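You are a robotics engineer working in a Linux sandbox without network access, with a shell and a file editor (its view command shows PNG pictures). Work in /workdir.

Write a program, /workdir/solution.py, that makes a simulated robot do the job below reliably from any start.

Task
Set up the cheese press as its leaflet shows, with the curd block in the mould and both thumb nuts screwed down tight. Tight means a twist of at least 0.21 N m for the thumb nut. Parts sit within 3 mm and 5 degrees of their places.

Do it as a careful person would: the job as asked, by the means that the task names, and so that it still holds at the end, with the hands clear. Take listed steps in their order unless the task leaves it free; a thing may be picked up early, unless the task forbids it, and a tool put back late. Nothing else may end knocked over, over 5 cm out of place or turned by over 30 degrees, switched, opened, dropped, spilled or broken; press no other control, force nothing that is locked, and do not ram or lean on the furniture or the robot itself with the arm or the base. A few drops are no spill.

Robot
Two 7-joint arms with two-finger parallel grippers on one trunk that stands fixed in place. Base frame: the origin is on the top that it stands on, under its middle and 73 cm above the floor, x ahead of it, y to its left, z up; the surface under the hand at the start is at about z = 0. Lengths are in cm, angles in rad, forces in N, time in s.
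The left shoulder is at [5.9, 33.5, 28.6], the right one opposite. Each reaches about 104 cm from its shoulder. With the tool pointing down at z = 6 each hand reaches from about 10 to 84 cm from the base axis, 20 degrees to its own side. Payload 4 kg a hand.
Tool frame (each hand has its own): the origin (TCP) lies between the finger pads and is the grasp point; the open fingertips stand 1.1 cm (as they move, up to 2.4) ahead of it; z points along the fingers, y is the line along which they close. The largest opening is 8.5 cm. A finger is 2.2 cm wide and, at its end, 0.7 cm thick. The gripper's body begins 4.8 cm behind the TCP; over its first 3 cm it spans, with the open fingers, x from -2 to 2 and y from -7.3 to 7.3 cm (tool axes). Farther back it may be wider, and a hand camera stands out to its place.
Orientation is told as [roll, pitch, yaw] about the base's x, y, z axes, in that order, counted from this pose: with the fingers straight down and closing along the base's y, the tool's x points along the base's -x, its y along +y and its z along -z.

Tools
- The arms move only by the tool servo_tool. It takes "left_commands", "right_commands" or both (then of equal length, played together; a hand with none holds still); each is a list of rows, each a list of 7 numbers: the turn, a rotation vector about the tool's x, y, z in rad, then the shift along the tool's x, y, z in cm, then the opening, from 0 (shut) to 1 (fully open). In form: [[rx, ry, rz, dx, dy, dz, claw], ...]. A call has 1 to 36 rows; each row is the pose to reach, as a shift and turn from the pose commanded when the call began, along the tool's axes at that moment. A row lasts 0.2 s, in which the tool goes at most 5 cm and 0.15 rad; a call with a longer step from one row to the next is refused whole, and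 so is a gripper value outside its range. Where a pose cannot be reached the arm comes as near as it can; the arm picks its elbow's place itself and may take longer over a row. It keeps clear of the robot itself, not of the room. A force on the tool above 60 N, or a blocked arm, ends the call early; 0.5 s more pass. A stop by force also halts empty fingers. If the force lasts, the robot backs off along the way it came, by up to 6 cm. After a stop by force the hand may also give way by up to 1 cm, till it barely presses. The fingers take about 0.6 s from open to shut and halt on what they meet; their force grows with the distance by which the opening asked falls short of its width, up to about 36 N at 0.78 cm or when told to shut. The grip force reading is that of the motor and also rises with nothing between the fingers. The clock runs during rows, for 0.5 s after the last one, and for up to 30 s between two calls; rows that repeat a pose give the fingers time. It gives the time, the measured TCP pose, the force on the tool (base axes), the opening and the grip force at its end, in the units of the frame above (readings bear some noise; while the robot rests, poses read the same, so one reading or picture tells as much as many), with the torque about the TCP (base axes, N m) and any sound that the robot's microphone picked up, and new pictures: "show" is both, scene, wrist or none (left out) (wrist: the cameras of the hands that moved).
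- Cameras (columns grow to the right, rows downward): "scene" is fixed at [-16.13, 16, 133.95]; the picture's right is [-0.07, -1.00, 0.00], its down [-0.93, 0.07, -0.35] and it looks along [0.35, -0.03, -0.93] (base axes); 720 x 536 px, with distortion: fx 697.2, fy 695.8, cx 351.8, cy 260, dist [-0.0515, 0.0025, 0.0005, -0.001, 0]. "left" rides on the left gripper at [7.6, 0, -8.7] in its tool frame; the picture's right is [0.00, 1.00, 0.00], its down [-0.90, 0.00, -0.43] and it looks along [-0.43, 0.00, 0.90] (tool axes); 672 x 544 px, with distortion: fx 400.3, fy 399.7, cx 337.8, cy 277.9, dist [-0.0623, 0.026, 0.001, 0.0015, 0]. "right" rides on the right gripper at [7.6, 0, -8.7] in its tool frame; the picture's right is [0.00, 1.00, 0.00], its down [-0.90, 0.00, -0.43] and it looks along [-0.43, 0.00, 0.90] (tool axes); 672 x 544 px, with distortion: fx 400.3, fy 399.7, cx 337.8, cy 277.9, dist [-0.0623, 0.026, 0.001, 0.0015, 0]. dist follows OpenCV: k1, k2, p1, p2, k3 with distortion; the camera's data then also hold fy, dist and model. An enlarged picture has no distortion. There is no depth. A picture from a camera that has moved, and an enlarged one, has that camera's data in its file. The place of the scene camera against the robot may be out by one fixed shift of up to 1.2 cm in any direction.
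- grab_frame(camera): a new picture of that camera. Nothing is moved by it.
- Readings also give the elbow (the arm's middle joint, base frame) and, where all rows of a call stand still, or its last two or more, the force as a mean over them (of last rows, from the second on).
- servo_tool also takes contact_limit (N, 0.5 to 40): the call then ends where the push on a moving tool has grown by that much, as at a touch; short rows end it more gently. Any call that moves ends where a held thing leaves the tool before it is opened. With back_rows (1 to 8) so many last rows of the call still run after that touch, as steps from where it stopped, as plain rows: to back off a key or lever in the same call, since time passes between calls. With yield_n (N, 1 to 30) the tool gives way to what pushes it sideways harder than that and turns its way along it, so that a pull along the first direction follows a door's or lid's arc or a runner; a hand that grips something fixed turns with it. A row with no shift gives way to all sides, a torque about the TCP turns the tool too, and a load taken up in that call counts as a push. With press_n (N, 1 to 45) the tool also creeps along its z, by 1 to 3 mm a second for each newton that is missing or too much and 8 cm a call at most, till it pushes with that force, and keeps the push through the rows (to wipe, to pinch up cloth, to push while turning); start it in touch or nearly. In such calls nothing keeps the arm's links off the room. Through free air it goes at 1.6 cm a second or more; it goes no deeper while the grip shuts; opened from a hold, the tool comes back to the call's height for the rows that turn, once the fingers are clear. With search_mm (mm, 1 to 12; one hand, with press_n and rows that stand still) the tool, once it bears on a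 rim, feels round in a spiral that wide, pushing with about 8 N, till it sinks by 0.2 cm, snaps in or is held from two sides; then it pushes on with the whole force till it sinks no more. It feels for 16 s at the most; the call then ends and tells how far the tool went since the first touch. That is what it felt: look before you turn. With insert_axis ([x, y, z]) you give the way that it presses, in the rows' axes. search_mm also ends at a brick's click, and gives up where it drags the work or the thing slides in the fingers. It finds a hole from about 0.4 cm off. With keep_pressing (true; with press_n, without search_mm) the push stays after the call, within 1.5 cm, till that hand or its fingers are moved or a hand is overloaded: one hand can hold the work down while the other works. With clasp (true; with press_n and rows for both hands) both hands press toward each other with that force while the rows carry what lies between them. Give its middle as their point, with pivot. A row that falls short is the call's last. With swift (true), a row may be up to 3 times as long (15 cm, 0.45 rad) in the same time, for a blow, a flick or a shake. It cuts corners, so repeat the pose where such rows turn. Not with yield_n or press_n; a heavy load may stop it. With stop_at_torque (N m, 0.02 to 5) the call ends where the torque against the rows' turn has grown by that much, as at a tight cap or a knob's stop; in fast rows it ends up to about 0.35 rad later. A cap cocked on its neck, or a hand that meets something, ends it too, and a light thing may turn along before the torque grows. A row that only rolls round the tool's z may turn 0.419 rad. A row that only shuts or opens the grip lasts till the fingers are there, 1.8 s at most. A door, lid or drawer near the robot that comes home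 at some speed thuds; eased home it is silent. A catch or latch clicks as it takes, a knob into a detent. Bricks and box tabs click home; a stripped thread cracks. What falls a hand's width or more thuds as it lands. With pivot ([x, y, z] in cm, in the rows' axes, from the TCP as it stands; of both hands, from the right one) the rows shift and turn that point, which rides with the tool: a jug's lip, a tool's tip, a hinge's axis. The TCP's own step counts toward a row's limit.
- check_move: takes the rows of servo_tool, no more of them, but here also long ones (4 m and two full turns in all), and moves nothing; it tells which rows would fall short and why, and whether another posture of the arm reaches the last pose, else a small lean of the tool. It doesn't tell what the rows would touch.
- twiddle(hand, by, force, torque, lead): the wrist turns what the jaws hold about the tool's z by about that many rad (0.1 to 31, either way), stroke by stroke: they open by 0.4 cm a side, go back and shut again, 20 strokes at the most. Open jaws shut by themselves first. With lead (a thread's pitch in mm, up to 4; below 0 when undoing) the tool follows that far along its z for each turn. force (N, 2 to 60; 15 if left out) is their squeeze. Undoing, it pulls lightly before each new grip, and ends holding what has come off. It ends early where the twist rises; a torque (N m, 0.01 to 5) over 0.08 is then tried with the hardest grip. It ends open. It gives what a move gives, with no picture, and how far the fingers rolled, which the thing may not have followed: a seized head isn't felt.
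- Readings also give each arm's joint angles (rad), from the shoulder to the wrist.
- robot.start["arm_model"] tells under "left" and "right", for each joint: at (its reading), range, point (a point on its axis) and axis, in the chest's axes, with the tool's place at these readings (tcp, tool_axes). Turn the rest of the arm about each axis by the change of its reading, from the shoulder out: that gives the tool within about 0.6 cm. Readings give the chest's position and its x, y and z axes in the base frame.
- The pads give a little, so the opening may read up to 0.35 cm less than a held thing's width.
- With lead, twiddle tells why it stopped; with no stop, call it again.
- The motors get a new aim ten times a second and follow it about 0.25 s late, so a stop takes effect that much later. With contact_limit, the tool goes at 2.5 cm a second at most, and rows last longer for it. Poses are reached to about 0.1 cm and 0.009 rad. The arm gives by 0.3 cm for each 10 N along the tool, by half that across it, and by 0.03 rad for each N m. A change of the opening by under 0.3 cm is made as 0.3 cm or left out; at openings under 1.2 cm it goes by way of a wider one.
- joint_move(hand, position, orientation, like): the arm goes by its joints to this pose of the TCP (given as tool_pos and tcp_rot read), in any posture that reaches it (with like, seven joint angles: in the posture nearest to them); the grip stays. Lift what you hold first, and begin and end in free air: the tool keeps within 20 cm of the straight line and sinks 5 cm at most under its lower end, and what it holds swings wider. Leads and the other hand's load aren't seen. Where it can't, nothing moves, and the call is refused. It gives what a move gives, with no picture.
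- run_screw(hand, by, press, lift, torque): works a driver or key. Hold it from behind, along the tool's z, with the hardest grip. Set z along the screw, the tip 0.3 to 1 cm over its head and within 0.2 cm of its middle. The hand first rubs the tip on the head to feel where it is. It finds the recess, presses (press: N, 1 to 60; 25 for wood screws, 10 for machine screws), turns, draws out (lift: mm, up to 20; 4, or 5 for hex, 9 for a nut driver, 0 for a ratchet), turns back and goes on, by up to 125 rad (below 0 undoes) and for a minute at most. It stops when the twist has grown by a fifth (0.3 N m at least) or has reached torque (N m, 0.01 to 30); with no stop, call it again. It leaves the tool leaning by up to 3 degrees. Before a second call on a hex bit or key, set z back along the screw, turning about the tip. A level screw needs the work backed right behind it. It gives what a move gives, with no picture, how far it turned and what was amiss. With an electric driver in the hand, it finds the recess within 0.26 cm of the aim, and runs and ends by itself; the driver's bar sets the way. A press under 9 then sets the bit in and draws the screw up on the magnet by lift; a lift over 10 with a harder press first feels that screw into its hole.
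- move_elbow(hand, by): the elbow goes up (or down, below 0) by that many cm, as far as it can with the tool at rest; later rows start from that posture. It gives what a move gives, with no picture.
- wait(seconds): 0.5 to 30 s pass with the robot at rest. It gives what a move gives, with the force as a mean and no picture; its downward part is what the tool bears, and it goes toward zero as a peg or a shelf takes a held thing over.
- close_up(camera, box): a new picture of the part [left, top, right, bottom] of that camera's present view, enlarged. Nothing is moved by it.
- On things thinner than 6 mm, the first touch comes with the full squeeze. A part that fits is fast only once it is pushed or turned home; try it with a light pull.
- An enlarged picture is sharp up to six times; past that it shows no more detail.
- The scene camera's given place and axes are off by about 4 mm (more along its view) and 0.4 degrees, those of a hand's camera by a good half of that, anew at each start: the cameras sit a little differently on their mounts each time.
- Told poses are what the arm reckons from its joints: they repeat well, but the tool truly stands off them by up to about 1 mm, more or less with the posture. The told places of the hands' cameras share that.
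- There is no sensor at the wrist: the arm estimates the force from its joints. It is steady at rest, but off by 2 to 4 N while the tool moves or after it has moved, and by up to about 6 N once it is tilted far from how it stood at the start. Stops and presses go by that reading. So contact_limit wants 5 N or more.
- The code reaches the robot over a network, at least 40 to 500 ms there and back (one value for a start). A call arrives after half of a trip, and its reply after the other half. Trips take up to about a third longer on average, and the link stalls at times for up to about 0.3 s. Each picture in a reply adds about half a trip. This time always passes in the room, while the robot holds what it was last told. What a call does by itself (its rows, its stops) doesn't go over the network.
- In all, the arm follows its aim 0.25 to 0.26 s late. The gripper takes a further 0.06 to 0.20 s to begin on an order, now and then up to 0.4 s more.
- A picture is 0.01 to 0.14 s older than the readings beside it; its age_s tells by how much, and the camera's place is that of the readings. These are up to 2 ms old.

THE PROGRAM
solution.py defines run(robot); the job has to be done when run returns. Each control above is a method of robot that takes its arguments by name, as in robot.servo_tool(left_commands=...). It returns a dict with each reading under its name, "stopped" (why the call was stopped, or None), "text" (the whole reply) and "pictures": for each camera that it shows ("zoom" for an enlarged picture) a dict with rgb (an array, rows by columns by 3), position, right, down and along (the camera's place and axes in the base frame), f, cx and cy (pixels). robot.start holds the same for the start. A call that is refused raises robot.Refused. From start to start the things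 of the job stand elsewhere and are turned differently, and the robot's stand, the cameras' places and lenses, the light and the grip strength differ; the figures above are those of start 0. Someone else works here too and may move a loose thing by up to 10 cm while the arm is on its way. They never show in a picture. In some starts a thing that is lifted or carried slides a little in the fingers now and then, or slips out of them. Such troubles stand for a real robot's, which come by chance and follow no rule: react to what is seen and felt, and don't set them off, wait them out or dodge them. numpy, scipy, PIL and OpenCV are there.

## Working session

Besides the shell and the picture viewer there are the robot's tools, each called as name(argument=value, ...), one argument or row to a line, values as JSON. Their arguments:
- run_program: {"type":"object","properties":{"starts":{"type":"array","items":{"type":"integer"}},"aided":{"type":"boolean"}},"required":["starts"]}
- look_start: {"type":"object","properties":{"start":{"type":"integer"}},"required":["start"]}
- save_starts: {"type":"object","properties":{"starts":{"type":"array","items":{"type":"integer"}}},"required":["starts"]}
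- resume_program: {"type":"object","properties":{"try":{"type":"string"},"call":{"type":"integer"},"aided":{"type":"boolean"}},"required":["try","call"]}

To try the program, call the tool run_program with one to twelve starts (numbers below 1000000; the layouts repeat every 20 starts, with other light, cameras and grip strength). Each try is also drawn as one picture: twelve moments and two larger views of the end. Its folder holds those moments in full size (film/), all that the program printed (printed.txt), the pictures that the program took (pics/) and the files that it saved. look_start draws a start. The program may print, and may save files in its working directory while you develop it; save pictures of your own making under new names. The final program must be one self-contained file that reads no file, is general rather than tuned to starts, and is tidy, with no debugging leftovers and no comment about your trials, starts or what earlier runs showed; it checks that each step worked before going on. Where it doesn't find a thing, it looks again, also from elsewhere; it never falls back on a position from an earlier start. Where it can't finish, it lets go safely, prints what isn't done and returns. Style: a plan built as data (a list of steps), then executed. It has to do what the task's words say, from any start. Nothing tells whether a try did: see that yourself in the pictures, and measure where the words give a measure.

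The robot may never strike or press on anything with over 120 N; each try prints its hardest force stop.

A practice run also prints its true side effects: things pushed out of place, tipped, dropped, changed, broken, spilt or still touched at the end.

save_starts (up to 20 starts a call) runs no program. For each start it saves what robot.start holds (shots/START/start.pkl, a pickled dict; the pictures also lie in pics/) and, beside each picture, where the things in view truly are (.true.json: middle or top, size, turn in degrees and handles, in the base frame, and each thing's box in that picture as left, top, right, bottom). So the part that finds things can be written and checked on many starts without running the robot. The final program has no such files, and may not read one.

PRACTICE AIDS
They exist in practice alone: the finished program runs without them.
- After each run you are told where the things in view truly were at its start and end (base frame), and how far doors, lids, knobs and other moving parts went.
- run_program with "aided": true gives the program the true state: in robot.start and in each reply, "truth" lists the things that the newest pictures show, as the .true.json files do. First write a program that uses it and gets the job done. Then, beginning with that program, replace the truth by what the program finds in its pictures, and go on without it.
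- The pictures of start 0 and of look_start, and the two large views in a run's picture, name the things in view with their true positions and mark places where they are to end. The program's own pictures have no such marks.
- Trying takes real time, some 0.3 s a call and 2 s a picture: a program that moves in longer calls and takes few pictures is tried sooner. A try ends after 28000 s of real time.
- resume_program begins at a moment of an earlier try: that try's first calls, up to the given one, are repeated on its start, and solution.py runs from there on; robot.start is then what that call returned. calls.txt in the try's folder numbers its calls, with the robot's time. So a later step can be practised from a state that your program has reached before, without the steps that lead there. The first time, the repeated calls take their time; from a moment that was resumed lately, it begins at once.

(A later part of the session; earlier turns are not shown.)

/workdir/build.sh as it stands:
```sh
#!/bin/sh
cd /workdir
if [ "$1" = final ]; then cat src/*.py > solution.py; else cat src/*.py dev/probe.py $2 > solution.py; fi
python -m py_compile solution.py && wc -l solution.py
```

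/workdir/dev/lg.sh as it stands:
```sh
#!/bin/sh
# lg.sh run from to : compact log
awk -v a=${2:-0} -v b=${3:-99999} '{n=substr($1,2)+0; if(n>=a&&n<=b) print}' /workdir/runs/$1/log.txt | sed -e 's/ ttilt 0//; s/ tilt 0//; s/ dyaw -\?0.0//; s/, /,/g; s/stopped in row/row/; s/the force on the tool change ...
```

```bash
cd /workdir && cat src/h_scene.py src/j_run.py
```

```text
# ---------------------------------------------------------------------------- keeping track of things

SETTLED = (0.3, 0.3, 0.01, 1e-3, 1e-3, 3e-4)


@dataclass(frozen=True)
class Seat:
    """Where a part belongs, from the base's origin.

    Its underside ends at height, first meets the guide at mouth, and is let go drop above its end.
    It may be set off the guide's middle by play. A part that would hide the press is held aside for the look.
    """
    height: float
    mouth: float
    guide: Kind = BASE
    play: float = 0.0
    y: float = 0.0
    drop: float = 0.05
    aside: float = 0.0


@dataclass(eq=False)
class Part:
    """One thing, the views that show it where it lies now, and its seat once it is there."""
    kind: Kind
    pose: Pose
    views: list = field(default_factory=list)
    seat: Seat = None

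    @property
    def body(self):
        return self.kind.at(self.pose)

    @property
    def middle(self):
        return self.kind.middle(self.pose)


def around(point, reach):
    return point[:2] - reach, point[:2] + reach


def find_bench(views):
    """The bench and the pose of the base on it; also takes each camera's colour cast from the board."""
    for spot in islice(likely_spots(BOARD, views, [], WORKSPACE, lambda points: 0), 1):
        bench = Bench(sight(BOARD, spot.at_height(0), views, [], reach=2).body)
        top = bench.board.skin(2)
        top = top[top[:, 2] > 0.7 * BOARD_TOP]
        for eye in {view.eye for view in views}:
            tints = np.vstack([view.tints(top[view.sees(top)]) for view in views if view.eye is eye]) + eye.cast
            blue = tints[tints[:, 1] > tints[:, 0] + 0.3]
            if len(blue) > 10:
                eye.cast = (np.median(blue, 0) - BOARD.tint) * (1, 1, 0)
        base = bench.search(BASE, views, bench.screens)
        if base:
            return bench, base.body.pose
    return None


class Scene:
    """The bench, the base and the other parts, as last seen."""

    def __init__(self, bench, base_pose):
        self.bench, self.base = bench, Part(BASE, base_pose)
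        self.parts, self.rests = [self.base], []
        self.move_base(base_pose)

    def add(self, part):
        self.parts.append(part)
        if part.kind is BAR and part.pose.pos[2] > BOARD_TOP + REST_HEIGHT / 2:
            self.rests.append(Body(BAR_RESTS, part.pose))

    def loose(self, kind):
        return next(part for part in self.parts if part.kind is kind and not part.seat)

    def seated(self, seat):
        return next(part for part in self.parts if part.seat is seat)

    def guide(self, seat):
        return next(part for part in self.parts if part.kind is seat.guide)

    def bodies(self, but=None):
        return [*self.bench.screens, *(part.body for part in self.parts if part is not but)]

    def room(self, but=None):
        bench, parts = self.bench, [part.body for part in self.parts if part not in (but, self.base)]
        return Room([TABLE, bench.board, bench.slab, *bench.screens, *self.rests, *parts], bench.clutter,
                    Body(BASE.solids[5:], self.base.pose))

    def home(self, seat):
        """The pose of a part in its seat: on the base's axis, as far as its guide leaves it free."""
        pose = self.base.pose @ level((0, seat.y, seat.height))
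        astray = (self.guide(seat).pose.pos - self.base.pose.pos) * (1, 1, 0)
        return pose.shifted(unit(astray) * max(norm(astray) - seat.play, 0))

    def free_spots(self, part, count):
        """Places on the board with much room round them, near the part."""
        board = self.bench.board
        spots = board.pose.out(np.array([(x, y, BOARD_TOP) for x in np.arange(-12, 9, 2) for y in np.arange(-28, 29, 2)]))
        covered = spots[:, None] + part.kind.at(level((0, 0, 0), board.pose.yaw)).skin(part.kind.radius / 4)
        gaps = np.min([body.distance(covered).min(1) for body in self.bodies(but=part) + self.rests], 0)
        merits = np.minimum(gaps, 11) - 0.05 * norm(spots - part.middle)
        merits[(gaps < 1.5) | (inset(board, covered).min(1) < 1.5)] = -np.inf
        while count and np.isfinite(merits.max()):
            best, count = spots[merits.argmax()], count - 1
            merits[norm(spots - best) < 10] = -np.inf
            yield level(best, board.pose.yaw)

    def move_base(self, pose):
        pose = level((*pose.pos[:2], BOARD_TOP), pose.yaw)
        for part in self.parts:
            if part.seat:
                part.pose = pose @ self.base.pose.inverse() @ part.pose
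        self.base.pose, self.bench.slab = pose, Body(BASE.solids[:5], pose)

    def fit_base(self, pose, views, leeway):
        """The best of several fits of the base, begun round about a pose."""
        change = pose @ self.base.pose.inverse()
        others = [part.body.at(change @ part.pose) if part.seat else part.body for part in self.parts[1:]]
        return max((fit(BASE.at(pose.shifted(by)), views, others + self.bench.screens, leeway, 0.45)
                    for by in [0 * UP, *(0.2 * way for way in compass(4))]), key=lambda seen: seen.score)

    def find_base(self, views):
        """Find the base, with all that sits on it, at or near its last place."""
        last = self.base.pose
        seen = self.fit_base(last, views, FLAT)
        spots = likely_spots(BASE, views, self.bench.screens, around(last.pos, 26), lambda points: BOARD_TOP)
        for spot in islice(spots, 3 * (seen.score < SURE)):
            rough = fit(BASE.at(same_pose_near(BASE, spot.at_height(last.pos[2]), last)), views, [], FLAT, 1.5)
            if rough.body.pose.near(last, 15, 1):
                seen = max(seen, self.fit_base(rough.body.pose, views, FLAT), key=lambda seen: seen.score)
        if seen.score < CLEAR:
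            raise Trouble("the base was not found again")
        self.move_base(seen.body.pose)
        self.base.views = views

    def follow_press(self, view, seat):
        """Measure the base again, and the end of the rod if the seat is on one."""
        seen = self.fit_base(self.base.pose, [view], SETTLED)
        if seen.score < CONVINCING or not seen.body.pose.near(self.base.pose, 0.5, 0.1):
            raise Trouble("the base is not where it was")
        self.move_base(seen.body.pose)
        if seat.y:
            top = self.base.pose @ level((0, seat.y, ROD_TOP))
            seen = fit(Body(ROD_END, top), [view], self.bodies(but=self.base), SETTLED, 0.15)
            if seen.score > CLEAR and seen.body.pose.near(top, 0.15, 0.1):
                self.move_base(self.base.pose.shifted(seen.body.pose.pos - top.pos))

    def follow_guide(self, view, seat):
        """Measure again the part that guides another into the seat, since that may have pushed it."""
        if seat.guide is not BASE:
            self.follow_seated(self.guide(seat), view)

    def follow_seated(self, part, view):
        """Measure a part in the press again; tells whether the view bears it out."""
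        seen = sight(part.kind.shaded, part.pose, [view], self.bodies(but=part), SETTLED, 0.3)
        if seen.score > CONVINCING:
            part.pose = seen.body.pose
        return seen.score > CONVINCING

    def follow_on_press(self, part, seat, views):
        """Look for a part in its seat, or caught on its way there; tells whether it was found."""
        kind, home, others = part.kind.shaded, self.home(seat), self.bodies(but=part)
        seated = sight(kind, home, views, others, SETTLED, 0.3)
        caught = max((sight(kind, home.shifted(UP * rise), views, others, FREE)
                      for rise in np.arange(0.4, seat.mouth - seat.height + 1, 0.6)), key=lambda seen: seen.score)
        if seated.score > max(CLEAR, caught.score - 0.1) and seated.body.pose.near(home, 0.35, 0.1):
            part.pose, part.seat = seated.body.pose, seat
        elif caught.score > CLEAR:
            part.pose, part.views = caught.body.pose, views
        return max(seated.score, caught.score) > CLEAR

    def follow(self, part, views, reach=14):
        """Find a loose part in new views, where it was or near by; tells whether it was found."""
        kind, others = part.kind, self.bodies(but=part)
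        seen = fit(part.body, views, others, FLAT, 0.7)
        if seen.score < SURE or norm(seen.body.pose.pos - part.pose.pos) > 0.4:
            seen = sight(kind.shaded, part.pose, views, others)
            moved = self.bench.search(kind, views, others, around(part.middle, reach))
            seen = moved if moved and moved.evidence > seen.evidence else seen
        if seen.score < CONVINCING:
            return False
        middle = kind.middle(seen.body.pose)
        part.views = part.views * bool(norm(middle - part.middle) < 0.7) + views
        kept = sight(kind.shaded, seen.body.pose, best_views(part.views, middle, others) or views, others)
        anew = self.bench.identify(kind, level(middle, seen.body.pose.yaw), part.views, others)
        part.pose = (anew if anew.score > CONVINCING and anew.evidence > kept.evidence - 0.07 * kept.extent else kept).body.pose
        return True

    def refresh(self, view, but):
        """Follow the loose parts that the view should show in full but does not."""
        for part in self.parts:
            if not part.seat and part not in (but, self.base):
                others = self.bodies(but=part)
                if view.sees(part.body.skin(1.0), others).all() and fit(part.body, [view], others, FLAT, 0.5).score < CLEAR:
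                    self.follow(part, [view])


# ------------------------------------------------------------------------------------- the plan

@dataclass(frozen=True)
class Step:
    name: str
    action: object
    arguments: tuple = ()


NUT_SEATS = [Seat(17.05, ROD_TOP, y=y) for y in RODS]

PLAN = [
    Step("find the parts", Job.survey, ((BAR, DISH, STAND, MOULD, LID, NUT, NUT, CURD, BLOCK, COLLAR, COLLAR),)),
    Step("whey dish between the pins of the base", Job.stack, (DISH, Seat(SLAB_TOP, 3.8))),
    Step("draining stand into the dish", Job.stack, (STAND, Seat(3.4, 4.8, DISH, play=0.1))),
    Step("mould into the stand", Job.stack, (MOULD, Seat(3.9, 5.8, STAND, play=0.1))),
    Step("curd block into the mould", Job.stack, (CURD, Seat(3.9, 9.5, MOULD, drop=3.0))),
    Step("lid onto the curd", Job.stack, (LID, Seat(7.9, 9.5, MOULD, play=0.15))),
    Step("pressing block over the lid's knob", Job.stack, (BLOCK, Seat(9.5, 10.7, LID, play=0.15))),
    Step("cross bar over the rods", Job.stack, (BAR, Seat(13.5, ROD_TOP, aside=5))),
    *(Step("collar onto a rod", Job.stack, (COLLAR, Seat(15.1, ROD_TOP, y=y, drop=0.2))) for y in RODS),
    *(Step("thumb nut onto a rod", Job.stack, (NUT, seat)) for seat in NUT_SEATS),
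    *(Step("run a thumb nut down", Job.run_down, (seat,)) for seat in NUT_SEATS),
    *(Step("tighten a thumb nut", Job.tighten, (seat,)) for seat in NUT_SEATS[::-1]),
    *(Step("make sure that a thumb nut is still tight", Job.tighten, (seat,)) for seat in NUT_SEATS[::-1]),
    Step("take the hands clear", Job.stand_clear),
]


def run(robot):
    job = Job(robot)
    for number, step in enumerate(PLAN):
        try:
            job.perform(step)
        except Trouble as trouble:
            job.give_up()
            print(f"Stopped, as {trouble}. Not done: {'; '.join(left.name for left in PLAN[number:])}.")
            return
    print("The cheese press is set up and both thumb nuts are tight.")
```

```bash
cd /workdir && cat src/i_job.py
```

```text
# -------------------------------------------------------------------------------------- the job

TRIES = 12
TOUCH = 6.0
TIGHT, NIP = 0.22, 0.45
FIRM = 3.5
NUT_NEARLY_DOWN = 16.36
HELD = (0.05, 0.1, 0.15, 1e-4, 1e-4, 0.005)
FEELERS = [vec(x, y, 0) for x, y in ((0, 0), (0.15, 0), (-0.15, 0), (0, 0.15), (0, -0.15), (0.33, 0), (-0.33, 0))]
LOOKOUTS = (
    {"left": (high_pose(33, 54, -90), high_pose(33, 34, -90)), "right": (high_pose(33, -28, 90), high_pose(33, -8, 90))},
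    {"left": (high_pose(48, 40, 180), high_pose(45, 20, 90)), "right": (high_pose(48, -15, 180), high_pose(45, -5, -90))},
)


def poses_over(arm, point):
    """Poses from which a hand's camera sees a point from three sides."""
    away = unit((point - arm.shoulder) * (1, 1, 0))
    for yaw in np.radians((-90, 170, 70)) * arm.handed:
        rot = tool_rotation(yaw)
        upright = Pose(vec(*point[:2], 27) + 2 * rot[:, 0], rot)
        yield upright if arm.strain(upright) < 1 else Pose(upright.pos - 9 * away, turn(0.3 * np.cross(away, UP)) @ rot)


class Job:
    """The actions that the steps of the plan name. One arm works while the other stands aside."""

    def __init__(self, robot):
        self.link = Link(robot)
        self.arms = [Arm(self.link, side) for side in PARKED]
        self.arm, self.scene, self.shunned = self.arms[0], None, []
        self.part = self.load = self.grip = self.in_hand = self.taken_from = None

    # -- moving and looking

    def travel(self, goal):
        """Take the working hand to a pose, crossing as low as the things on the way allow, if need be round the trunk."""
        arm = self.arm
        here, room = arm.pose, self.scene.room(but=self.load)
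        load = self.load.kind.at(self.in_hand).skin(0.8) if self.load else None

        def gap(way):
            gaps = [room.gaps(pose, max(arm.opening, arm.width), load) for pose in way]
            return min(min(hard.min(), soft + 1.5) for hard, soft in gaps)

        def cost(corners):
            first, last = corners[0], corners[-1]
            across = [first, *arm.route(first, corners[1:], 2.0)]
            slopes = arm.route(here, [first], 2.0) + arm.route(last, [goal], 2.0)
            strain = max(map(arm.strain, across))
            return (0.01 * (first.pos[2] + last.pos[2]) + 0.2 * len(corners) + 2 * max(0, 2.3 - gap(across))
                    + 4 * max(0, 0.5 - gap(slopes)) + 2 * max(0, strain - 0.9) + 10 * max(0, strain - 1.1))

        ways = [[arm.raised(here, height), arm.raised(goal, height)]
                for height in np.arange(min(here.pos[2], goal.pos[2]), HIGH + 2.5, 2.5)]
        if any(arm.off_trunk(end) is not end for end in (here, goal)):
            ways += [[first, arm.off_trunk(first), arm.off_trunk(last), last] for first, last in ways]
        arm.go(*([] if here.near(goal, 1.0, 0.1) else min(ways, key=cost)), goal)
        arm.settle(goal)

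    def park(self):
        arm, goal = self.arm, self.arm.parked
        if not arm.pose.near(goal, 2, 0.2):
            if self.scene:
                self.travel(goal)
            else:
                arm.go(arm.raised(arm.pose, HIGH), goal)
        if abs(arm.read("joint angles")[2]) > 0.6:
            arm.unfold(goal)

    def work_with(self, arm):
        """Move the other arm out of the way; also straighten an elbow that has wandered."""
        if arm is not self.arm or abs(arm.read("joint angles")[2]) > 0.9:
            self.park()
        self.arm = arm

    def look_from(self, lookouts):
        views = []
        for arm in self.arms:
            for pose in lookouts[arm.side]:
                self.work_with(arm)
                arm.go(arm.raised(arm.pose, HIGH), pose)
                views.append(arm.look())
        return views

    def look_over(self, arm, point):
        self.work_with(arm)
        room, views = self.scene.room(), []
        for pose in poses_over(arm, point):
            if arm.strain(pose) < 1.2 and room.gaps(pose, arm.opening)[0].min() > 2:
                self.travel(pose)
                views.append(arm.look())
        return views

    def find(self, kind, views, but=None):
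        """The pose of a part in the views; while they do not show it, more are taken and added to them."""
        lookouts = list(LOOKOUTS)
        while True:
            found = self.scene.bench.search(kind, views, self.scene.bodies(but))
            if found:
                return found.body.pose
            if not lookouts:
                raise Trouble(f"the {kind.name} was not found")
            views += self.look_from(lookouts.pop(0))

    def find_again(self, part, seat):
        """Look for a part on the press, then round its last place, then everywhere."""
        scene = self.scene
        if scene.follow_on_press(part, seat, scene.base.views):
            return
        arm = min(self.arms, key=lambda arm: abs(norm(part.middle - arm.shoulder) - 48) - 8 * (arm is self.arm))
        views = scene.base.views + self.look_over(arm, part.middle)
        if not scene.follow(part, views, reach=22):
            views += self.look_from(LOOKOUTS[0])
            part.pose, part.views = self.find(part.kind, views, but=part), views

    # -- handling one part

    def choose(self, part, seat):
        """The first of the fewest transfers that bring a part into its seat, and whether it is the only one.

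        On the way the part may be set down at free spots: as it lies now, on its side, and upright.
        """
        scene, kind, room = self.scene, part.kind, self.scene.room(but=part)
        targets = [(scene.home(seat).shifted(UP * seat.drop), 0)]
        for axes in ([], [UP], compass(8) * kind.rolls, [part.pose.axis]):
            plan = planner(self.arms, kind, targets, room, self.shunned)
            stages = [scene.bench.resting(kind, spot, axis) for axis, spot in product(axes, scene.free_spots(part, 4))]
            targets = targets + [(stage, cost) for stage in stages if np.isfinite(cost := plan(stage).cost)]
            transfer = planner(self.arms, kind, targets, room, self.shunned)(part.pose)
            if transfer.arm:
                return transfer, not axes
        raise Trouble(f"no hand can take the {kind.name} where it lies")

    def holds(self):
        width = self.grip.width
        return max(0.5 * width, width - 0.45) < self.arm.width < width + 0.3 and self.arm.read("grasp_force") > 1.5

    def close_on(self, grip):
        for squeeze in grip.squeezes:
            self.arm.set_opening(grip.width - squeeze)
            if self.arm.read("grasp_force") > FIRM:
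                return
            self.arm.set_opening(grip.width + 0.4)

    def take(self, part, transfer):
        """Grip a part and lift it. Gives False if it no longer lies as the transfer was planned."""
        arm, kind, grip = transfer.arm, part.kind, transfer.grip
        self.work_with(arm)
        arm.opening = min(grip.width + grip.room, MAX_OPENING)
        self.shunned.append((arm.side, transfer.start @ transfer.grasp))
        self.travel((transfer.start @ transfer.grasp).backed(HOVER))
        view = arm.look()
        if not self.scene.follow(part, [view]):
            raise Trouble(f"the {kind.name} is not where it was")
        self.scene.refresh(view, but=part)
        start = same_pose_near(kind, part.pose, transfer.start)
        tool = start @ transfer.grasp
        if not start.near(transfer.start, 1.0, 0.2) or np.isinf(self.scene.room(but=part).crowding(tool, arm.opening)):
            self.shunned.pop()
            return False
        arm.go(tool.backed(kind.height + 1))
        arm.feel(tool, 0.25, TOUCH + 2)
        if not arm.pose.near(tool, 0.3, 0.05):
            raise Trouble(f"the fingers met something on their way to the {kind.name}")
        arm.settle(tool)
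        seen = fit(part.body, [arm.look()], self.scene.bodies(but=part), FLAT, 0.5)
        shift = kind.middle(seen.body.pose) - part.middle
        if seen.score < CONVINCING or norm(shift) > 0.5:
            raise Trouble(f"the {kind.name} is not between the fingers")
        self.close_on(grip)
        shift = shift * (seen.score > CLEAR) + tool.pos - arm.pose.pos
        self.in_hand = transfer.grasp.inverse().shifted(shift @ tool.rot * (1, 0, 1))
        self.load, self.grip, self.taken_from, part.views = part, grip, start, []
        if not self.holds():
            raise Trouble(f"the {kind.name} was not gripped well")
        free_above = np.isfinite(self.scene.room(but=part).crowding_up_to(tool, tool.shifted(UP * HOVER), arm.width))
        arm.go(tool.shifted(UP * 3) if free_above else tool.backed(HOVER), step=1.0)
        self.shunned.pop()
        return True

    def heading(self):
        """A level frame at the tool, with y the way the fingers close."""
        tool = self.arm.pose
        return level(tool.pos, np.arctan2(-tool.rot[0, 1], tool.rot[1, 1]))

    def watch_load(self):
        """Take a picture and measure in it how far the load has slid down in the hand."""
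        part, view, tool = self.load, self.arm.look(), self.arm.pose
        held, others = tool @ self.in_hand, self.scene.bodies(but=part)
        fits = [fit(part.kind.at(held.shifted(-UP * slide)), [view], others, HELD, 0.35, self.heading()) for slide in (0, 0.5, 1)]
        seen = fits[np.argmax([seen.score for seen in fits] - vec(0, 0.06, 0.12))]
        if not self.holds() or seen.score < CONVINCING:
            raise Trouble(f"the {part.kind.name} has slipped")
        slide = held.pos[2] - seen.body.pose.pos[2]
        part.pose = held.shifted(-UP * slide * (slide > 0.2))
        self.in_hand = tool.inverse() @ part.pose
        return view

    def tool_for(self, target):
        return target @ self.in_hand.inverse()

    def lower(self, target, entry):
        """Lower the load gently from a height over its target; gives how far it stayed above it."""
        tool = self.tool_for(target)
        if self.arm.strain(tool) > 1.2 or self.scene.room(but=self.load).gaps(tool, self.arm.width)[0].min() < -0.15:
            raise Trouble(f"the {self.load.kind.name} sits badly in the hand")
        self.arm.go(tool.shifted(UP * entry), step=1.0)
        self.arm.settle(tool.shifted(UP * entry))
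        self.arm.feel(tool, 0.1, TOUCH)
        return self.arm.pose.pos[2] - tool.pos[2]

    def let_go(self):
        arm, part = self.arm, self.load
        part.pose, self.load = arm.pose @ self.in_hand, None
        arm.set_opening(self.grip.width + self.grip.release)
        arm.go(arm.pose.backed(HOVER), step=1.5)

    def put_down(self, target):
        self.travel(self.tool_for(target).shifted(UP * 3))
        self.watch_load()
        self.lower(target.shifted(UP * 0.03), 1.3)
        self.let_go()

    def insert(self, seat, like):
        """Line the load up with its guide by sight and lower it; where it catches, feel round."""
        scene, part, entry = self.scene, self.load, seat.mouth - seat.height - seat.drop

        def target():
            return same_pose_near(part.kind, scene.home(seat), like).shifted(UP * seat.drop)

        for feeler in FEELERS:
            over = self.tool_for(target()).shifted(UP * (entry + 4))
            self.travel(min((over.shifted(side * over.rot[:, 1]) for side in (seat.aside, -seat.aside)), key=self.arm.strain))
            view = self.watch_load()
            scene.follow_press(view, seat)
            if feeler.any():
                scene.follow_guide(view, seat)
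            aim = target().shifted(self.heading().rot @ feeler)
            if self.lower(aim, entry + 1) < min(entry / 2, 0.5):
                return self.let_go()
            self.arm.go(self.tool_for(aim).shifted(UP * (entry + 4)), step=0.5)
        raise Trouble(f"the {part.kind.name} does not go in")

    def confirm(self, part, seat):
        """Check by sight that a part sits in its seat."""
        scene, view = self.scene, self.arm.look()
        part.pose = scene.home(seat)
        scene.follow_press(view, seat)
        scene.follow_guide(view, seat)
        part.pose = home = scene.home(seat)
        if not scene.follow_seated(part, view) or not part.pose.near(home, 0.35, 0.1):
            raise Trouble(f"the {part.kind.name} is not in its place")
        part.seat = seat

    def free_hand(self):
        """Set down whatever is held, by feel, since it may sit anyhow in the fingers; and back away."""
        arm, part = self.arm, self.load
        if part and self.holds():
            room, grip, held = self.scene.room(but=part), self.grip, arm.pose @ self.in_hand
            places = [(pose, 0) for spot in self.scene.free_spots(part, 3) for axis in (UP, held.axis)
                      for pose in same_poses(part.kind, self.scene.bench.resting(part.kind, spot, axis))]
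            _, target = easiest(arm, self.in_hand.inverse(), places, [grip.width + grip.release], room)
            tool = self.tool_for(target or self.taken_from)
            self.travel(tool.shifted(UP * 3.5))
            arm.feel(tool, 0.1, TOUCH)
            self.let_go()
        elif part:
            part.pose, self.load = self.scene.bench.resting(part.kind, level((arm.pose @ self.in_hand).pos), UP), None
            arm.set_opening(arm.width + 1.5)
        arm.move(arm.pose.backed(5), step=1.0)

    # -- the nuts

    def reach_nut(self, nut):
        """Bring open jaws round a nut on its rod, in line with the rod."""
        scene, grip = self.scene, GRIPS[NUT]
        transfer = planner(self.arms, NUT, [(nut.pose, 0)], scene.room(but=nut), leans=[0])(nut.pose)
        if not transfer.arm:
            raise Trouble("no hand can turn the thumb nut")
        self.work_with(transfer.arm)
        self.arm.opening = grip.width + grip.room
        self.travel((transfer.start @ transfer.grasp).backed(5))
        view = self.arm.look()
        scene.follow_press(view, nut.seat)
        guess = scene.home(nut.seat).at_height(nut.pose.pos[2])
        seen = fit(NUT.at(guess), [view], scene.bodies(but=nut), (0.02, 0.02, 0.5, 1e-3, 1e-3, 1e-3), 0.7)
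        if seen.score < CONVINCING:
            raise Trouble("the thumb nut is not on its rod")
        nut.pose = guess if seen.body.pose.near(guess, 0.35, 1) else guess.at_height(seen.body.pose.pos[2])
        tool = Pose(nut.pose.pos, transfer.start.rot) @ transfer.grasp
        self.arm.go(tool.backed(2))
        self.arm.feel(tool, 0.2, TOUCH + 2)
        self.arm.settle(tool)

    def twist(self, nut, angle, torque, squeeze):
        """Screw a nut down by an angle or until the twist has risen to a torque; tells whether it has."""
        reply = self.link.call("twiddle", hand=self.arm.side, by=float(angle), force=squeeze, torque=torque, lead=10 * PITCH)
        self.arm.opening = self.arm.width
        nut.pose = nut.pose.shifted(-UP * PITCH * abs(reply["fingers rolled"]) / (2 * np.pi))
        return "torque" in (reply["stopped"] or "")

    def travel_left(self, nut):
        """The angle by which a nut has still to turn before it comes near the collar."""
        return (nut.pose.pos[2] - self.scene.base.pose.pos[2] - NUT_NEARLY_DOWN) / PITCH * 2 * np.pi

    def leave_nut(self):
        self.arm.go(self.arm.pose.backed(5), step=1.0)

    # -- the steps

    def survey(self, kinds):
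        for arm in self.arms:
            arm.go(arm.raised(arm.pose, HIGH))
            arm.unfold(arm.parked)
        views = []
        for lookouts in LOOKOUTS:
            views += self.look_from(lookouts)
            found = find_bench(views)
            if found:
                break
        else:
            raise Trouble("the base of the press was not found")
        self.scene = scene = Scene(*found)
        for arm in self.arms[::-1]:
            views += self.look_over(arm, scene.base.pose.pos)
            scene.move_base(calibrate(scene.base.body, [view for view in views if view.eye is arm.eye], arm.eye).pose)
        for kind in kinds:
            scene.add(Part(kind, self.find(kind, views), list(views)))

    def stack(self, kind, seat):
        """Bring a part into its seat, by way of a free spot where one grasp cannot do it."""
        if self.part:
            self.find_again(self.part, seat)
        self.part = part = self.part or self.scene.loose(kind)
        for _ in range(TRIES):
            if part.seat:
                self.part = None
                return
            transfer, direct = self.choose(part, seat)
            if not self.take(part, transfer):
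                continue
            if direct:
                self.insert(seat, transfer.target)
                self.confirm(part, seat)
            else:
                self.put_down(transfer.target)
        raise Trouble(f"the {kind.name} could not be brought to its place")

    def run_down(self, seat):
        """Screw a nut down until it is just short of the collar, so that the bar stays level."""
        nut = self.scene.seated(seat)
        for _ in range(TRIES):
            self.reach_nut(nut)
            down = self.travel_left(nut) < 1 or self.twist(nut, min(self.travel_left(nut), 13), TIGHT, squeeze=15)
            self.leave_nut()
            if down:
                return
        raise Trouble("the thumb nut does not run down its rod")

    def tighten(self, seat):
        """Turn a nut until it has felt tight twice running, and give it a last nip."""
        nut, felt = self.scene.seated(seat), 0
        self.reach_nut(nut)
        for _ in range(TRIES):
            felt = felt + 1 if self.twist(nut, np.pi, TIGHT, squeeze=60) else 0
            if felt == 2:
                if self.travel_left(nut) > 3 * np.pi:
                    raise Trouble("the thumb nut binds before it is down")
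                self.twist(nut, np.pi, NIP, squeeze=60)
                return self.leave_nut()
        raise Trouble("the thumb nut does not come tight")

    def stand_clear(self):
        self.park()

    def recover(self):
        """After a trouble: empty the hand, and look again for the base."""
        self.free_hand()
        if self.scene:
            self.scene.find_base(self.look_over(self.arm, self.scene.base.pose.pos))

    def perform(self, step):
        for attempt in range(TRIES):
            try:
                if attempt:
                    self.recover()
                return step.action(self, *step.arguments)
            except Trouble as trouble:
                print(f"{step.name}: {trouble}")
        raise Trouble(f"{TRIES} tries failed")

    def give_up(self):
        for action in (self.free_hand, self.park):
            try:
                action()
            except Trouble as trouble:
                print(f"While standing clear: {trouble}")
```

```bash
cd /workdir && cat dev/ev.py && cat dev/probe.py && dev/lg.sh 043_start82 1 140 170 | head -120
```

```text
import sys; sys.path.insert(0,'/workdir/dev')
from common import *
S=loadsrc('abcdefghi')
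KN={k.name:k for k in (S.BASE,*S.GRIPS)}
TN={'whey dish':'whey dish','draining stand':'draining stand','mould':'cheese mould','curd block':'curd block','lid':'mould lid','pressing block':'pressing block','cross bar':'cross bar','collar':'spacer collar','thumb nut':'thumb nut','base':'cheese press base'}
class Ev:
    def __init__(s,d,f,run):
        s.__dict__.update(d); s.file=f; s.run=run; P=lambda t:S.Pose(*t)
        s.tool=P(d['tool']); s.parts=[S.Part(KN[n],P(p),[],seat or None) for n,p,seat in d['parts']]
        s.scene=S.Scene(S.Bench(S.BOARD.at(P(d['board']))),s.parts[0].pose); s.scene.parts=s.parts; s.scene.base=s.parts[0]
        if s.load is not None: s.load=s.parts[s.load]; s.in_hand=P(s.in_hand); s.load.pose=s.tool@s.in_hand
        s._v=None
    @property
    def view(s):
        if s._v is None: s._v=S.View(pic(s.file),S.Eye(S.Pose(*s.seat),s.cast,getattr(s,"offset",(0,0,0))),[S.Body(S.finger_solids(s.w),s.tool)])
        return s._v
    def true(s,kind,near):
        T=[t for t in s.truth if t['name']==TN[kind.name] and 'tilt' in t]
        return min(T,key=lambda t:S.norm(near-t['centre'])) if T else None
def events(run):
    run=glob.glob(f'/workdir/runs/{run}*')[0] if not run.startswith('/') else run
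    fs=sorted(glob.glob(run+'/pics/*_left.png')+glob.glob(run+'/pics/*_right.png'),key=lambda f:int(os.path.basename(f).split('_')[0]))
    fs=[f for f in fs if not os.path.basename(f).startswith('000')]
    E=pickle.load(open(run+'/events.pkl','rb'))
    return [Ev(d,f,os.path.basename(run)) for d,f in zip(E,fs[len(fs)-len(E):])]


# ---- development probe
import time as _time
_N={'whey dish':'whey dish','draining stand':'draining stand','mould':'cheese mould','curd block':'curd block','lid':'mould lid','pressing block':'pressing block','cross bar':'cross bar','collar':'spacer collar','thumb nut':'thumb nut','base':'cheese press base'}
_S=dict(truth=[],n=0,job=None,sights=[],seen={})
_log=open('log.txt','w')
def _p(*a):
    j=_S['job']; print(f"[{_S['n']} t{j.link.readings['time']:.0f}]",*a,file=_log,flush=True)
_r=lambda v,n=2:np.round(v,n).tolist()
_call=Link.call
def _c(self,control,**kw):
    r=_call(self,control,**kw); _S['n']+=1
    if control=='grab_frame':
        _S['truth']=r.get('truth',[]); _S['pic']=_S['n']
    if r.get('stopped'): _p('  STOP',control,r['stopped'][:90],'F',r.get(_S['job'].arm.side+'_force'))
    if 'out of reach' in r.get('text',''): _p('  REACH',[l[:200] for l in r['text'].split('\n') if 'out of reach' in l],r[_S['job'].arm.side+'_joint angles'])
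    if r.get('sound') or 'sound' in r.get('text',''): _p('  SOUND',[l for l in r['text'].split('\n') if 'sound' in l])
    return r
Link.call=_c
def _err(part):
    T=[t for t in _S['truth'] if t['name']==_N[part.kind.name] and 'tilt' in t]
    s=f"{part.kind.name} at {_r(part.middle,1)} tilt {np.degrees(part.pose.tilt):.0f}"
    if T:
        t=min(T,key=lambda t:norm(part.middle-t['centre'])); s+=f" err {_r(part.middle-t['centre'])} ttilt {t['tilt']}"
        if not part.kind.round: s+=f" dyaw {(np.degrees(part.pose.yaw)-t['yaw']-90+90)%180-90:.1f}"
    return s
_fit=fit; _sight=sight; _ev=[]
def fit(body,*a,**k):
    s=_fit(body,*a,**k); _S['sights'].append([body.pose,s,None]); return s
def sight(*a,**k):
    s=_sight(*a,**k); _S['sights'][-1][2]=s.score; return s
def _sc(n=4): return ' '.join(f"{s.score:.2f}{'' if c is None or c>s.score-.01 else '(%.2f)'%c}/{s.extent}/{norm(s.body.pose.pos-p.pos):.2f}" for p,s,c in _S['sights'][:n])+(f' +{len(_S["sights"])-n}' if len(_S['sights'])>n else '')
_look=Arm.look
def _l(self):
    import pickle
    v=_look(self); j=_S['job']; T=lambda p:(p.pos,p.rot)
    if j.scene:
        _ev.append(dict(call=_S['n'],side=self.side,tool=T(self.pose),w=self.read('grip_width'),seat=T(self.eye.seat),cast=self.eye.cast,offset=self.eye.offset,truth=_S['truth'],board=T(j.scene.bench.board.pose),
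            parts=[(p.kind.name,T(p.pose),bool(p.seat)) for p in j.scene.parts],load=j.scene.parts.index(j.load) if j.load else None,in_hand=T(j.in_hand) if j.load else None,by=__import__('sys')._getframe(1).f_code.co_name))
        pickle.dump(_ev,open('events.pkl','wb'))
    return v
Arm.look=_l
def _wrap(cls,name,after):
    f=getattr(cls,name)
    def g(self,*a,**k):
        keep=_S['sights']; _S['sights']=[]
        try: r=f(self,*a,**k)
        except Trouble as e:
            if not getattr(e,'told',0): _p('TROUBLE in',name,e,_sc()); e.told=1
            raise
        after(self,r,*a); _S['sights']=keep; return r
    setattr(cls,name,g)
_init=Job.__init__
def _i(self,robot): _S['job']=self; _init(self,robot)
Job.__init__=_i
_D=lambda x:int(round(np.degrees(x)))
def _tr(T):
    a,b=T.start@T.grasp,T.target@T.grasp
    return f"{T.arm.side} cost {T.cost:.1f} yaw {_D(split_rotation(a.rot)[0])}>{_D(split_rotation(b.rot)[0])} lean {180-_D(a.tilt)}>{180-_D(b.tilt)} to {_r(T.target.pos,1)}"
_wrap(Job,'survey',lambda s,r,*a:_p('survey',[(_r(x.eye.seat.pos),_r(x.eye.cast)) for x in s.arms],'; '.join(f"{p.kind.name} {_r(p.middle,1)} t{_D(p.pose.tilt)}" for p in s.scene.parts)))
_wrap(Job,'choose',lambda s,r,part,seat:_p('CHOOSE',part.kind.name,_tr(r[0]),'direct' if r[1] else 'RELAY'))
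_wrap(Job,'take',lambda s,r,part,T:_p(' take',r,'w',s.arm.read('grip_width'),s.arm.read('grasp_force'),_sc(1),'j3',s.arm.read('joint angles')[2]))
_wrap(Job,'watch_load',lambda s,r,*a:_p('  load',_err(s.load),_sc()))
_wrap(Job,'lower',lambda s,r,*a:_p(f'  lower left {r:.2f} F',s.arm.read('force')))
_wrap(Job,'confirm',lambda s,r,part,seat:_p(' confirm',_err(part),'off',_r(part.pose.pos-s.scene.home(seat).pos)))
_wrap(Job,'reach_nut',lambda s,r,nut:_p(' reach',s.arm.side,_err(nut),_sc()))
_wrap(Job,'twist',lambda s,r,nut,ang,T:_p(f' twist {ang:.1f}',T,r,s.link.readings['fingers rolled']))
_wrap(Job,'find_again',lambda s,r,part,seat:_p(' found again',_err(part)))
_wrap(Job,'free_hand',lambda s,r:_p(' hand freed'))
_wrap(Scene,'follow',lambda s,r,part,*a:_p('  follow',r,_err(part),_sc(2)))
_wrap(Scene,'follow_press',lambda s,r,v,seat:_p('  base',_err(s.base).split('err')[-1],'%.2f'%max(x[1].score for x in _S['sights'][:5]),(_S['sights'].__delitem__(slice(5)),_sc())[1]))
_wrap(Scene,'follow_seated',lambda s,r,part,v:_p('  seated',r,_err(part),_sc()))
PLAN=[replace(step,action=getattr(Job,step.action.__name__)) for step in PLAN]
_wrap(Scene,'find_base',lambda s,r,v:_p(' BASE again',_err(s.base),_sc(1)))
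_wrap(Scene,'follow_on_press',lambda s,r,part,*a:_p(' on press',r,bool(part.seat),_err(part),_sc(3)))
[33 t84] survey [([-0.16,0.02,-0.18],[0.04,-0.07,-0.0]),([-0.21,0.04,0.48],[0.04,-0.09,-0.0])] base [40.5,14.0,2.5] t0; cross bar [25.5,14.0,3.0] t0; whey dish [45.6,36.2
[33 t84] CHOOSE whey dish left cost 1.0 yaw 90>90 lean 0>0 to [40.5,14.0,4.0] direct
[39 t134]   follow True whey dish at [45.6,36.2,1.9] err [0.02,-0.05,-0.01] 0.64/375/0.10 0.64/375/0.10 +17
[45 t145]  take True w 0.41 17.8 0.64/436/0.06 j3 -0.548
[46 t149]   STOP servo_tool row 12 (left hand): the held thing left the tool; the commanded pose is now the F [0.9,0.5,0.3]
[48 t152]  hand freed
[57 t171]  BASE again base at [40.5,14.0,2.5] err [0.04,-0.01,-7.83] 0.83/1089/0.01 +4
[57 t171]  on press False False whey dish at [42.1,21.2,4.9] err [-1.77,-4.88,1.09] ttilt 23 0.16/740/0.17 0.17/835/0.67 0.20/855/0.42 +1
[68 t197]   follow True whey dish at [43.8,26.0,1.9] err [-0.1,-0.14,-1.9] ttilt 23 0.16/1442/0.18 0.16/1442/0.18 +9
[68 t197]  found again whey dish at [43.8,26.0,1.9] err [-0.1,-0.14,-1.9] ttilt 23
[68 t197] CHOOSE whey dish left cost 1.0 yaw 90>90 lean 0>0 to [40.5,14.0,4.0] direct
[74 t221]   follow False whey dish at [43.8,26.0,1.9] err [-0.1,-0.14,-1.9] ttilt 23 0.30/243/0.26 0.30/243/0.26 +8
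[74 t221] TROUBLE in take the whey dish is not where it was 
[75 t224]  hand freed
[84 t243]  BASE again base at [40.5,14.0,2.5] err [0.05,-0.01,-7.83] 0.80/1265/0.01 +4
[84 t243]  on press False False whey dish at [43.8,26.0,1.9] err [-0.1,-0.14,-1.9] ttilt 23 0.17/740/0.14 0.19/833/0.60 0.18/833/0.33 +1
[93 t263]   follow True whey dish at [43.8,26.0,1.9] err [-0.07,-0.11,-1.9] ttilt 23 0.45/859/0.09 0.45/859/0.09 +9
[93 t263]  found again whey dish at [43.8,26.0,1.9] err [-0.07,-0.11,-1.9] ttilt 23
[93 t263] CHOOSE whey dish left cost 1.0 yaw 120>90 lean 0>0 to [40.5,14.0,4.0] direct
[96 t273]   follow True whey dish at [43.9,26.3,1.9] err [-0.04,0.2,-1.9] ttilt 23 0.34/261/0.32 0.34/261/0.32 +9
[98 t278]   STOP servo_tool row 13 (left hand): F [0.4,0.8,2.9]
[99 t280]   STOP servo_tool row 4 (left hand): F [-0.7,2.1,4.1]
[99 t280] TROUBLE in take the fingers met something on their way to the whey dish 
[100 t282]  hand freed
[109 t301]  BASE again base at [40.5,14.0,2.5] err [0.04,-0.01,-7.83] 0.82/1265/0.01 +4
[109 t301]  on press False False whey dish at [43.9,26.3,1.9] err [-0.14,0.3,-1.9] ttilt 24 0.17/730/0.23 0.19/827/0.66 0.20/852/0.42 +1
[118 t322]   follow True whey dish at [43.9,26.1,3.7] tilt 23 err [-0.09,0.06,-0.09] ttilt 24 0.40/865/0.35 0.40/865/0.35 +13
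[118 t322]  found again whey dish at [43.9,26.1,3.7] tilt 23 err [-0.09,0.06,-0.09] ttilt 24
[118 t322] CHOOSE whey dish left cost 0.8 yaw 105>90 lean 23>0 to [40.5,14.0,4.0] direct
[120 t330]   follow True whey dish at [43.9,26.1,1.9] err [-0.14,0.06,-1.91] ttilt 24 0.52/384/0.28 0.52/384/0.28 +17
[120 t330]  take False w 2.27 0.0  j3 -0.59
[120 t330] CHOOSE whey dish left cost 1.0 yaw 150>90 lean 0>0 to [40.5,14.0,4.0] direct
[123 t340]   follow True whey dish at [43.8,26.1,1.9] err [-0.15,0.09,-1.9] ttilt 24 0.42/285/0.14 0.42/285/0.14 +25
[128 t350] TROUBLE in take the whey dish was not gripped well 0.45/296/0.12
[130 t354]  hand freed
[139 t372]  BASE again base at [40.5,14.0,2.5] err [0.04,-0.01,-7.83] 0.85/1200/0.01 +4
[139 t372]  on press False False whey dish at [43.8,26.1,4.9] err [0.31,0.05,1.09] ttilt 24 0.18/737/0.29 0.19/835/0.53 0.18/842/0.40 +1
```

```bash
cd /workdir && cat dev/mkresume.py && ls dev && cat dev/rep.py
```

```text
"""mkresume.py RUN CALL : builds solution.py that carries on from the state at the last look up to that call"""
import sys,pickle,base64,os
run,call=sys.argv[1],int(sys.argv[2])
E=[e for e in pickle.load(open(f'/workdir/runs/{run}/events.pkl','rb')) if e['call']<=call]
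e=dict(E[-1]); e['truth']=None
e['eyes']={x['side']:(x['seat'],x['cast'],x['offset']) for x in E}
e['bar']=[p for x in E for p in x['parts'] if p[0]=='cross bar'][0][1]
st=pickle.load(open('/workdir/shots/19/start.pkl','rb')); e['model']={k:st[k] for k in ('arm_model','chest position')}
open('/tmp/resume.py','w').write(f'''
import pickle,base64
_e=pickle.loads(base64.b64decode({base64.b64encode(pickle.dumps(e))!r}))
def run(robot):
    for k,v in _e['model'].items(): robot.start.setdefault(k,v)
    job=Job(robot); KN={{k.name:k for k in (BASE,*GRIPS)}}
    for a in job.arms:
        s,c,o=_e['eyes'][a.side]; a.eye=Eye(Pose(*s),c,o)
        if a.side==_e['side']: job.arm=a
    sc=job.scene=Scene(Bench(BOARD.at(Pose(*_e['board']))),Pose(*_e['parts'][0][1]))
    parts=[(Part(KN[n],Pose(*p)),s) for n,p,s in _e['parts'][1:]]
    sc.parts+=[p for p,s in parts]; sc.rests=[Body(BAR_RESTS,Pose(*_e['bar']))]
    todo=[]
    for step in PLAN[1:]:
        if step.action is Job.stack:
            k,seat=step.arguments; c=[p for p,s in parts if s and p.kind is k and not p.seat and norm(p.pose.pos-sc.home(seat).pos)<3]
            if c: c[0].seat=seat; continue
        todo.append(step)
    job.recover()
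    job.part=sc.loose(todo[0].arguments[0]) if todo[0].action is Job.stack else None
    for step in todo[:{int(sys.argv[3]) if len(sys.argv)>3 else 99}]:
        try: job.perform(step)
        except Trouble as t: print('GAVE UP',t); return job.give_up()
    print('resumed part done')
''')
os.system('/workdir/build.sh dev /tmp/resume.py')
a.png
b.png
colstat.py
common.py
data.py
dims.py
dims2.py
dims3.py
ev.py
lg.sh
lib0.py
m0.npy
m0.png
m1.png
m2.png
m3.png
m4.png
mkresume.py
mont.py
probe.py
rep.py
shot.py
show_survey.py
sub.py
sv.py
t_bias.py
t_bias2.py
t_bias3.py
t_bias4.py
t_find1.py
t_find2.py
t_flip.py
t_flip2.py
t_free.py
t_guide.py
t_hand.py
t_lid.py
t_mc.py
t_nuts.py
t_plan.py
t_rod.py
t_show.py
t_slid.py
t_slid2.py
t_stack.py
t_survey.py
t_tint.py
t_tip.py
t_why.py
truth.py
"""short report per run: troubles, retries, worst errors"""
import sys,glob,re,os
for run in sorted((r for a in sys.argv[1:] for r in glob.glob(f'/workdir/runs/{a}*')),key=lambda r:(r.split('/')[-1][:3],int(r.split('start')[-1]))):
    if not os.path.exists(run+'/log.txt'): continue
    L=open(run+'/log.txt').read().split('\n'); out=[]; cur=''
    for l in L:
        n=l[1:].split(' ')[0]
        if 'CHOOSE' in l:
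            cur=l.split('CHOOSE ')[1].split(' ')[0]
            if 'RELAY' in l: out.append(f'{n}:relay-{cur}')
        if 'TROUBLE' in l: out.append(f"{n}:!{cur}:"+re.sub(r' [\d.]+(\([\d.]+\))?/.*','',l.split('TROUBLE in ')[1]).replace('the ','').replace('stopped in row','')[:70])
        m=re.search(r'lower left ([-\d.]+)',l)
        if m and float(m[1])>0.3: out.append(f'{n}:blocked-{cur}({m[1]})')
        if 'take False' in l: out.append(f'{n}:replan-{cur}')
        if 'REACH' in l: out.append(f'{n}:REACH')
        if 'SOUND' in l: out.append(f'{n}:'+l.split('SOUND')[1][:50])
        if 'STOP' in l and 'asked' not in l and 'left the tool' not in l: out.append(f'{n}:'+l.split('STOP')[1][:80])
        if 'follow False' in l: out.append(f'{n}:lost-'+l.split('False ')[1].split(' at')[0])
    tw=[l.split()[-1:-3:-1] for l in L if ' twist ' in l and 'STOP' not in l and 'TROUBLE' not in l]
    print(os.path.basename(run),L[-2].split(']')[0][1:],'|',' '.join(out),'| tw',' '.join(f'{float(a):.1f}{"T"*(b=="True")}' for a,b in tw[6:]))
```

```bash
cd /workdir && dev/lg.sh 043_start82 139 230 190 | head -60; cat dev/t_tip.py | head -50; cat dev/sub.py
```

```text
[139 t372]  BASE again base at [40.5,14.0,2.5] err [0.04,-0.01,-7.83] 0.85/1200/0.01 +4
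[139 t372]  on press False False whey dish at [43.8,26.1,4.9] err [0.31,0.05,1.09] ttilt 24 0.18/737/0.29 0.19/835/0.53 0.18/842/0.40 +1
[148 t393]   follow True whey dish at [43.5,25.9,1.9] err [-0.04,-0.11,-1.9] ttilt 24 0.39/1304/0.27 0.39/1304/0.27 +9
[148 t393]  found again whey dish at [43.5,25.9,1.9] err [-0.04,-0.11,-1.9] ttilt 24
[148 t393] CHOOSE whey dish left cost 1.2 yaw -90>-90 lean 0>0 to [40.5,14.0,4.0] direct
[151 t407]   follow True whey dish at [43.4,25.7,1.9] err [-0.12,-0.27,-1.9] ttilt 24 0.44/319/0.27 0.44/319/0.27 +17
[153 t412]   STOP servo_tool row 6 (left hand): F [-0.6,0.4,3.4]
[154 t413]   STOP servo_tool row 4 (left hand): F [-0.4,1.8,3.8]
[154 t413] TROUBLE in take the fingers met something on their way to the whey dish 
[155 t415]  hand freed
[164 t431]  BASE again base at [40.6,14.0,2.5] err [0.05,-0.0,-7.83] 0.81/1266/0.01 +4
[164 t431]  on press False False whey dish at [43.4,25.7,1.9] err [-0.12,-0.27,-1.9] ttilt 24 0.18/731/0.27 0.20/832/0.60 0.20/849/0.32 +1
[173 t451]   follow True whey dish at [43.5,25.9,3.7] tilt 22 err [0.03,-0.06,-0.08] ttilt 24 0.42/849/0.07 0.42/849/0.07 +13
[173 t451]  found again whey dish at [43.5,25.9,3.7] tilt 22 err [0.03,-0.06,-0.08] ttilt 24
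[173 t451] CHOOSE whey dish left cost 0.8 yaw 105>90 lean 22>0 to [40.6,14.0,4.0] direct
[176 t461]   follow True whey dish at [43.5,25.9,3.7] tilt 22 err [0.04,-0.06,-0.09] ttilt 24 0.67/383/0.04 0.67/383/0.04 +9
[182 t471]  take True w 0.27 16.5 0.50/440/0.01 j3 -0.183
[185 t477]   load whey dish at [40.7,14.0,8.5] err [-0.03,0.03,-0.24] ttilt 7 0.32/397/0.21 0.35/395/0.31 0.45/385/0.30
[185 t477]   base  [0.08,-0.0,-7.83] 0.84 
[188 t484]   lower left 0.01 F [0.5,-0.4,-0.7]
[191 t488]   base  [0.09,0.0,-7.83] 0.87 
[191 t488]   seated True whey dish at [40.7,13.9,4.9] err [0.04,0.03,-0.01] 0.74/340/0.17
[191 t488]  confirm whey dish at [40.7,13.9,4.9] err [0.04,0.03,-0.01] off [0.16,-0.07,-0.0]
[191 t488] CHOOSE draining stand right cost 3.0 yaw -105>150 lean 0>0 to [40.7,14.0,4.4] direct
[196 t506]   follow True draining stand at [25.4,32.4,2.2] err [0.0,-0.04,0.0] 0.72/369/0.08 0.74/850/0.02 +8
[200 t513] TROUBLE in take the draining stand is not between the fingers 0.19/566/0.05
[201 t515]  hand freed
[212 t540]  BASE again base at [40.5,14.0,2.5] err [-0.0,-0.02,-7.83] dyaw -0.1 0.85/1275/0.10 +4
[212 t540]  on press False False draining stand at [25.4,32.4,2.2] err [-6.4,2.56,0.0] 0.26(0.01)/667/0.10 0.27(0.01)/759/0.59 0.34(0.01)/791/0.34 +2
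[224 t572]   follow True draining stand at [31.9,29.8,2.2] err [0.05,0.03,-0.0] 0.17/972/0.10 0.17(0.06)/972/0.10 +5
[224 t572]  found again draining stand at [31.9,29.8,2.2] err [0.05,0.03,-0.0]
[224 t572] CHOOSE draining stand right cost 2.9 yaw -120>135 lean 0>0 to [40.6,14.0,4.4] direct
[230 t594]   follow True draining stand at [31.8,29.8,2.2] err [0.04,0.0,-0.0] 0.76/371/0.06 0.77/1069/0.03 +2
import sys; sys.path.insert(0,'/workdir/dev')
from ev import *
import time,copy
E=events("/workdir/runs/024_start19")
st=pickle.load(open(glob.glob('/workdir/shots/19/start.pkl')[0],'rb'))
class R: start=st; Refused=Exception
def job_at(e):
    j=S.Job(R); j.scene=copy.deepcopy(e.scene); j.scene.base=j.scene.parts[0]
    for p,q in zip(j.scene.parts,e.scene.parts): p.kind=q.kind
    j.scene.base.pose=S.level((40.5,4,1)); j.scene.rests=[S.Body(S.BAR_RESTS,S.level((25.5,4,2.2)))]
    return j
seats={S.COLLAR:S.Seat(15.1,S.ROD_TOP,y=7.2,drop=.2),S.NUT:S.Seat(17.05,S.ROD_TOP,y=7.2),S.BLOCK:S.Seat(9.5,10.7,S.LID,play=.05),S.LID:S.Seat(7.9,9.5,S.MOULD),S.CURD:S.Seat(3.9,9.5,S.MOULD,drop=3.),S.MOULD:S.Seat(3.9,5.8,S.STAND),S.STAND:S.Seat(3.4,4.8,S.DISH),S.DISH:S.Seat(3,3.8)}
D=lambda x:int(round(np.degrees(x)))
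rng=np.random.default_rng(0)
for name in sys.argv[1:]:
    k=getattr(S,name); e=[e for e in E if e.load and e.load.kind is k][0]
    for trial in range(6):
        j=job_at(e); part=j.scene.loose(k)
        ax=-S.UP if trial==5 else S.compass(12)[rng.integers(12)]
        while True:
            spot=S.level((rng.uniform(18,52),rng.uniform(-20,35),1))
            if min(b.distance(spot.pos+S.UP) for b in j.scene.bodies(but=part)+j.scene.rests)>k.radius+2: break
        part.pose=j.scene.bench.resting(k,spot,ax); out=[]; t0=time.time()
        for n in range(5):
            try: T,direct=j.choose(part,seats[k])
            except S.Trouble as t: out.append('FAIL'); break
            a,b=T.start@T.grasp,T.target@T.grasp
            out.append(f"{T.arm.side[0]}{T.cost:.1f} {180-D(a.tilt)}>{180-D(b.tilt)} tilt{D(T.target.tilt)}"+' HOME'*direct)
            if direct: break
            part.pose=T.target
        print(name,spot.pos[:2].round(0),ax.round(1),out,f'{time.time()-t0:.0f}s',flush=True)
def sub(f,a,b):
    f='/workdir/src/'+f; s=open(f).read(); assert s.count(a)==1,(f,s.count(a),a); open(f,'w').write(s.replace(a,b))
def between(f,a,b,new):
    f='/workdir/src/'+f; s=open(f).read(); i=s.index(a); j=s.index(b,i) if b else len(s); open(f,'w').write(s[:i]+new+s[j:])
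```

```bash
cd /workdir && cat dev/shot.py; python dev/shot.py dev/a.png 043_start82 57 68 74 120
```

```text
import sys; sys.path.insert(0,'/workdir/dev')
from ev import *
# shot.py out run call... : sheet of pictures with the model drawn in
out,run=sys.argv[1:3]; calls=[int(c) for c in sys.argv[3:]]
ims=[]
for e in events('/workdir/runs/'+run):
    if e.call in calls:
        im=overlay(e.view,[p.body for p in e.parts]+[S.ROBOT_FEET],k=1,sp=0.5); cv2.putText(im,f'{e.call} {e.by}',(5,20),0,.7,(255,255,0),2); ims.append(im)
sheet(ims,out,min(3,len(ims)),560)
```

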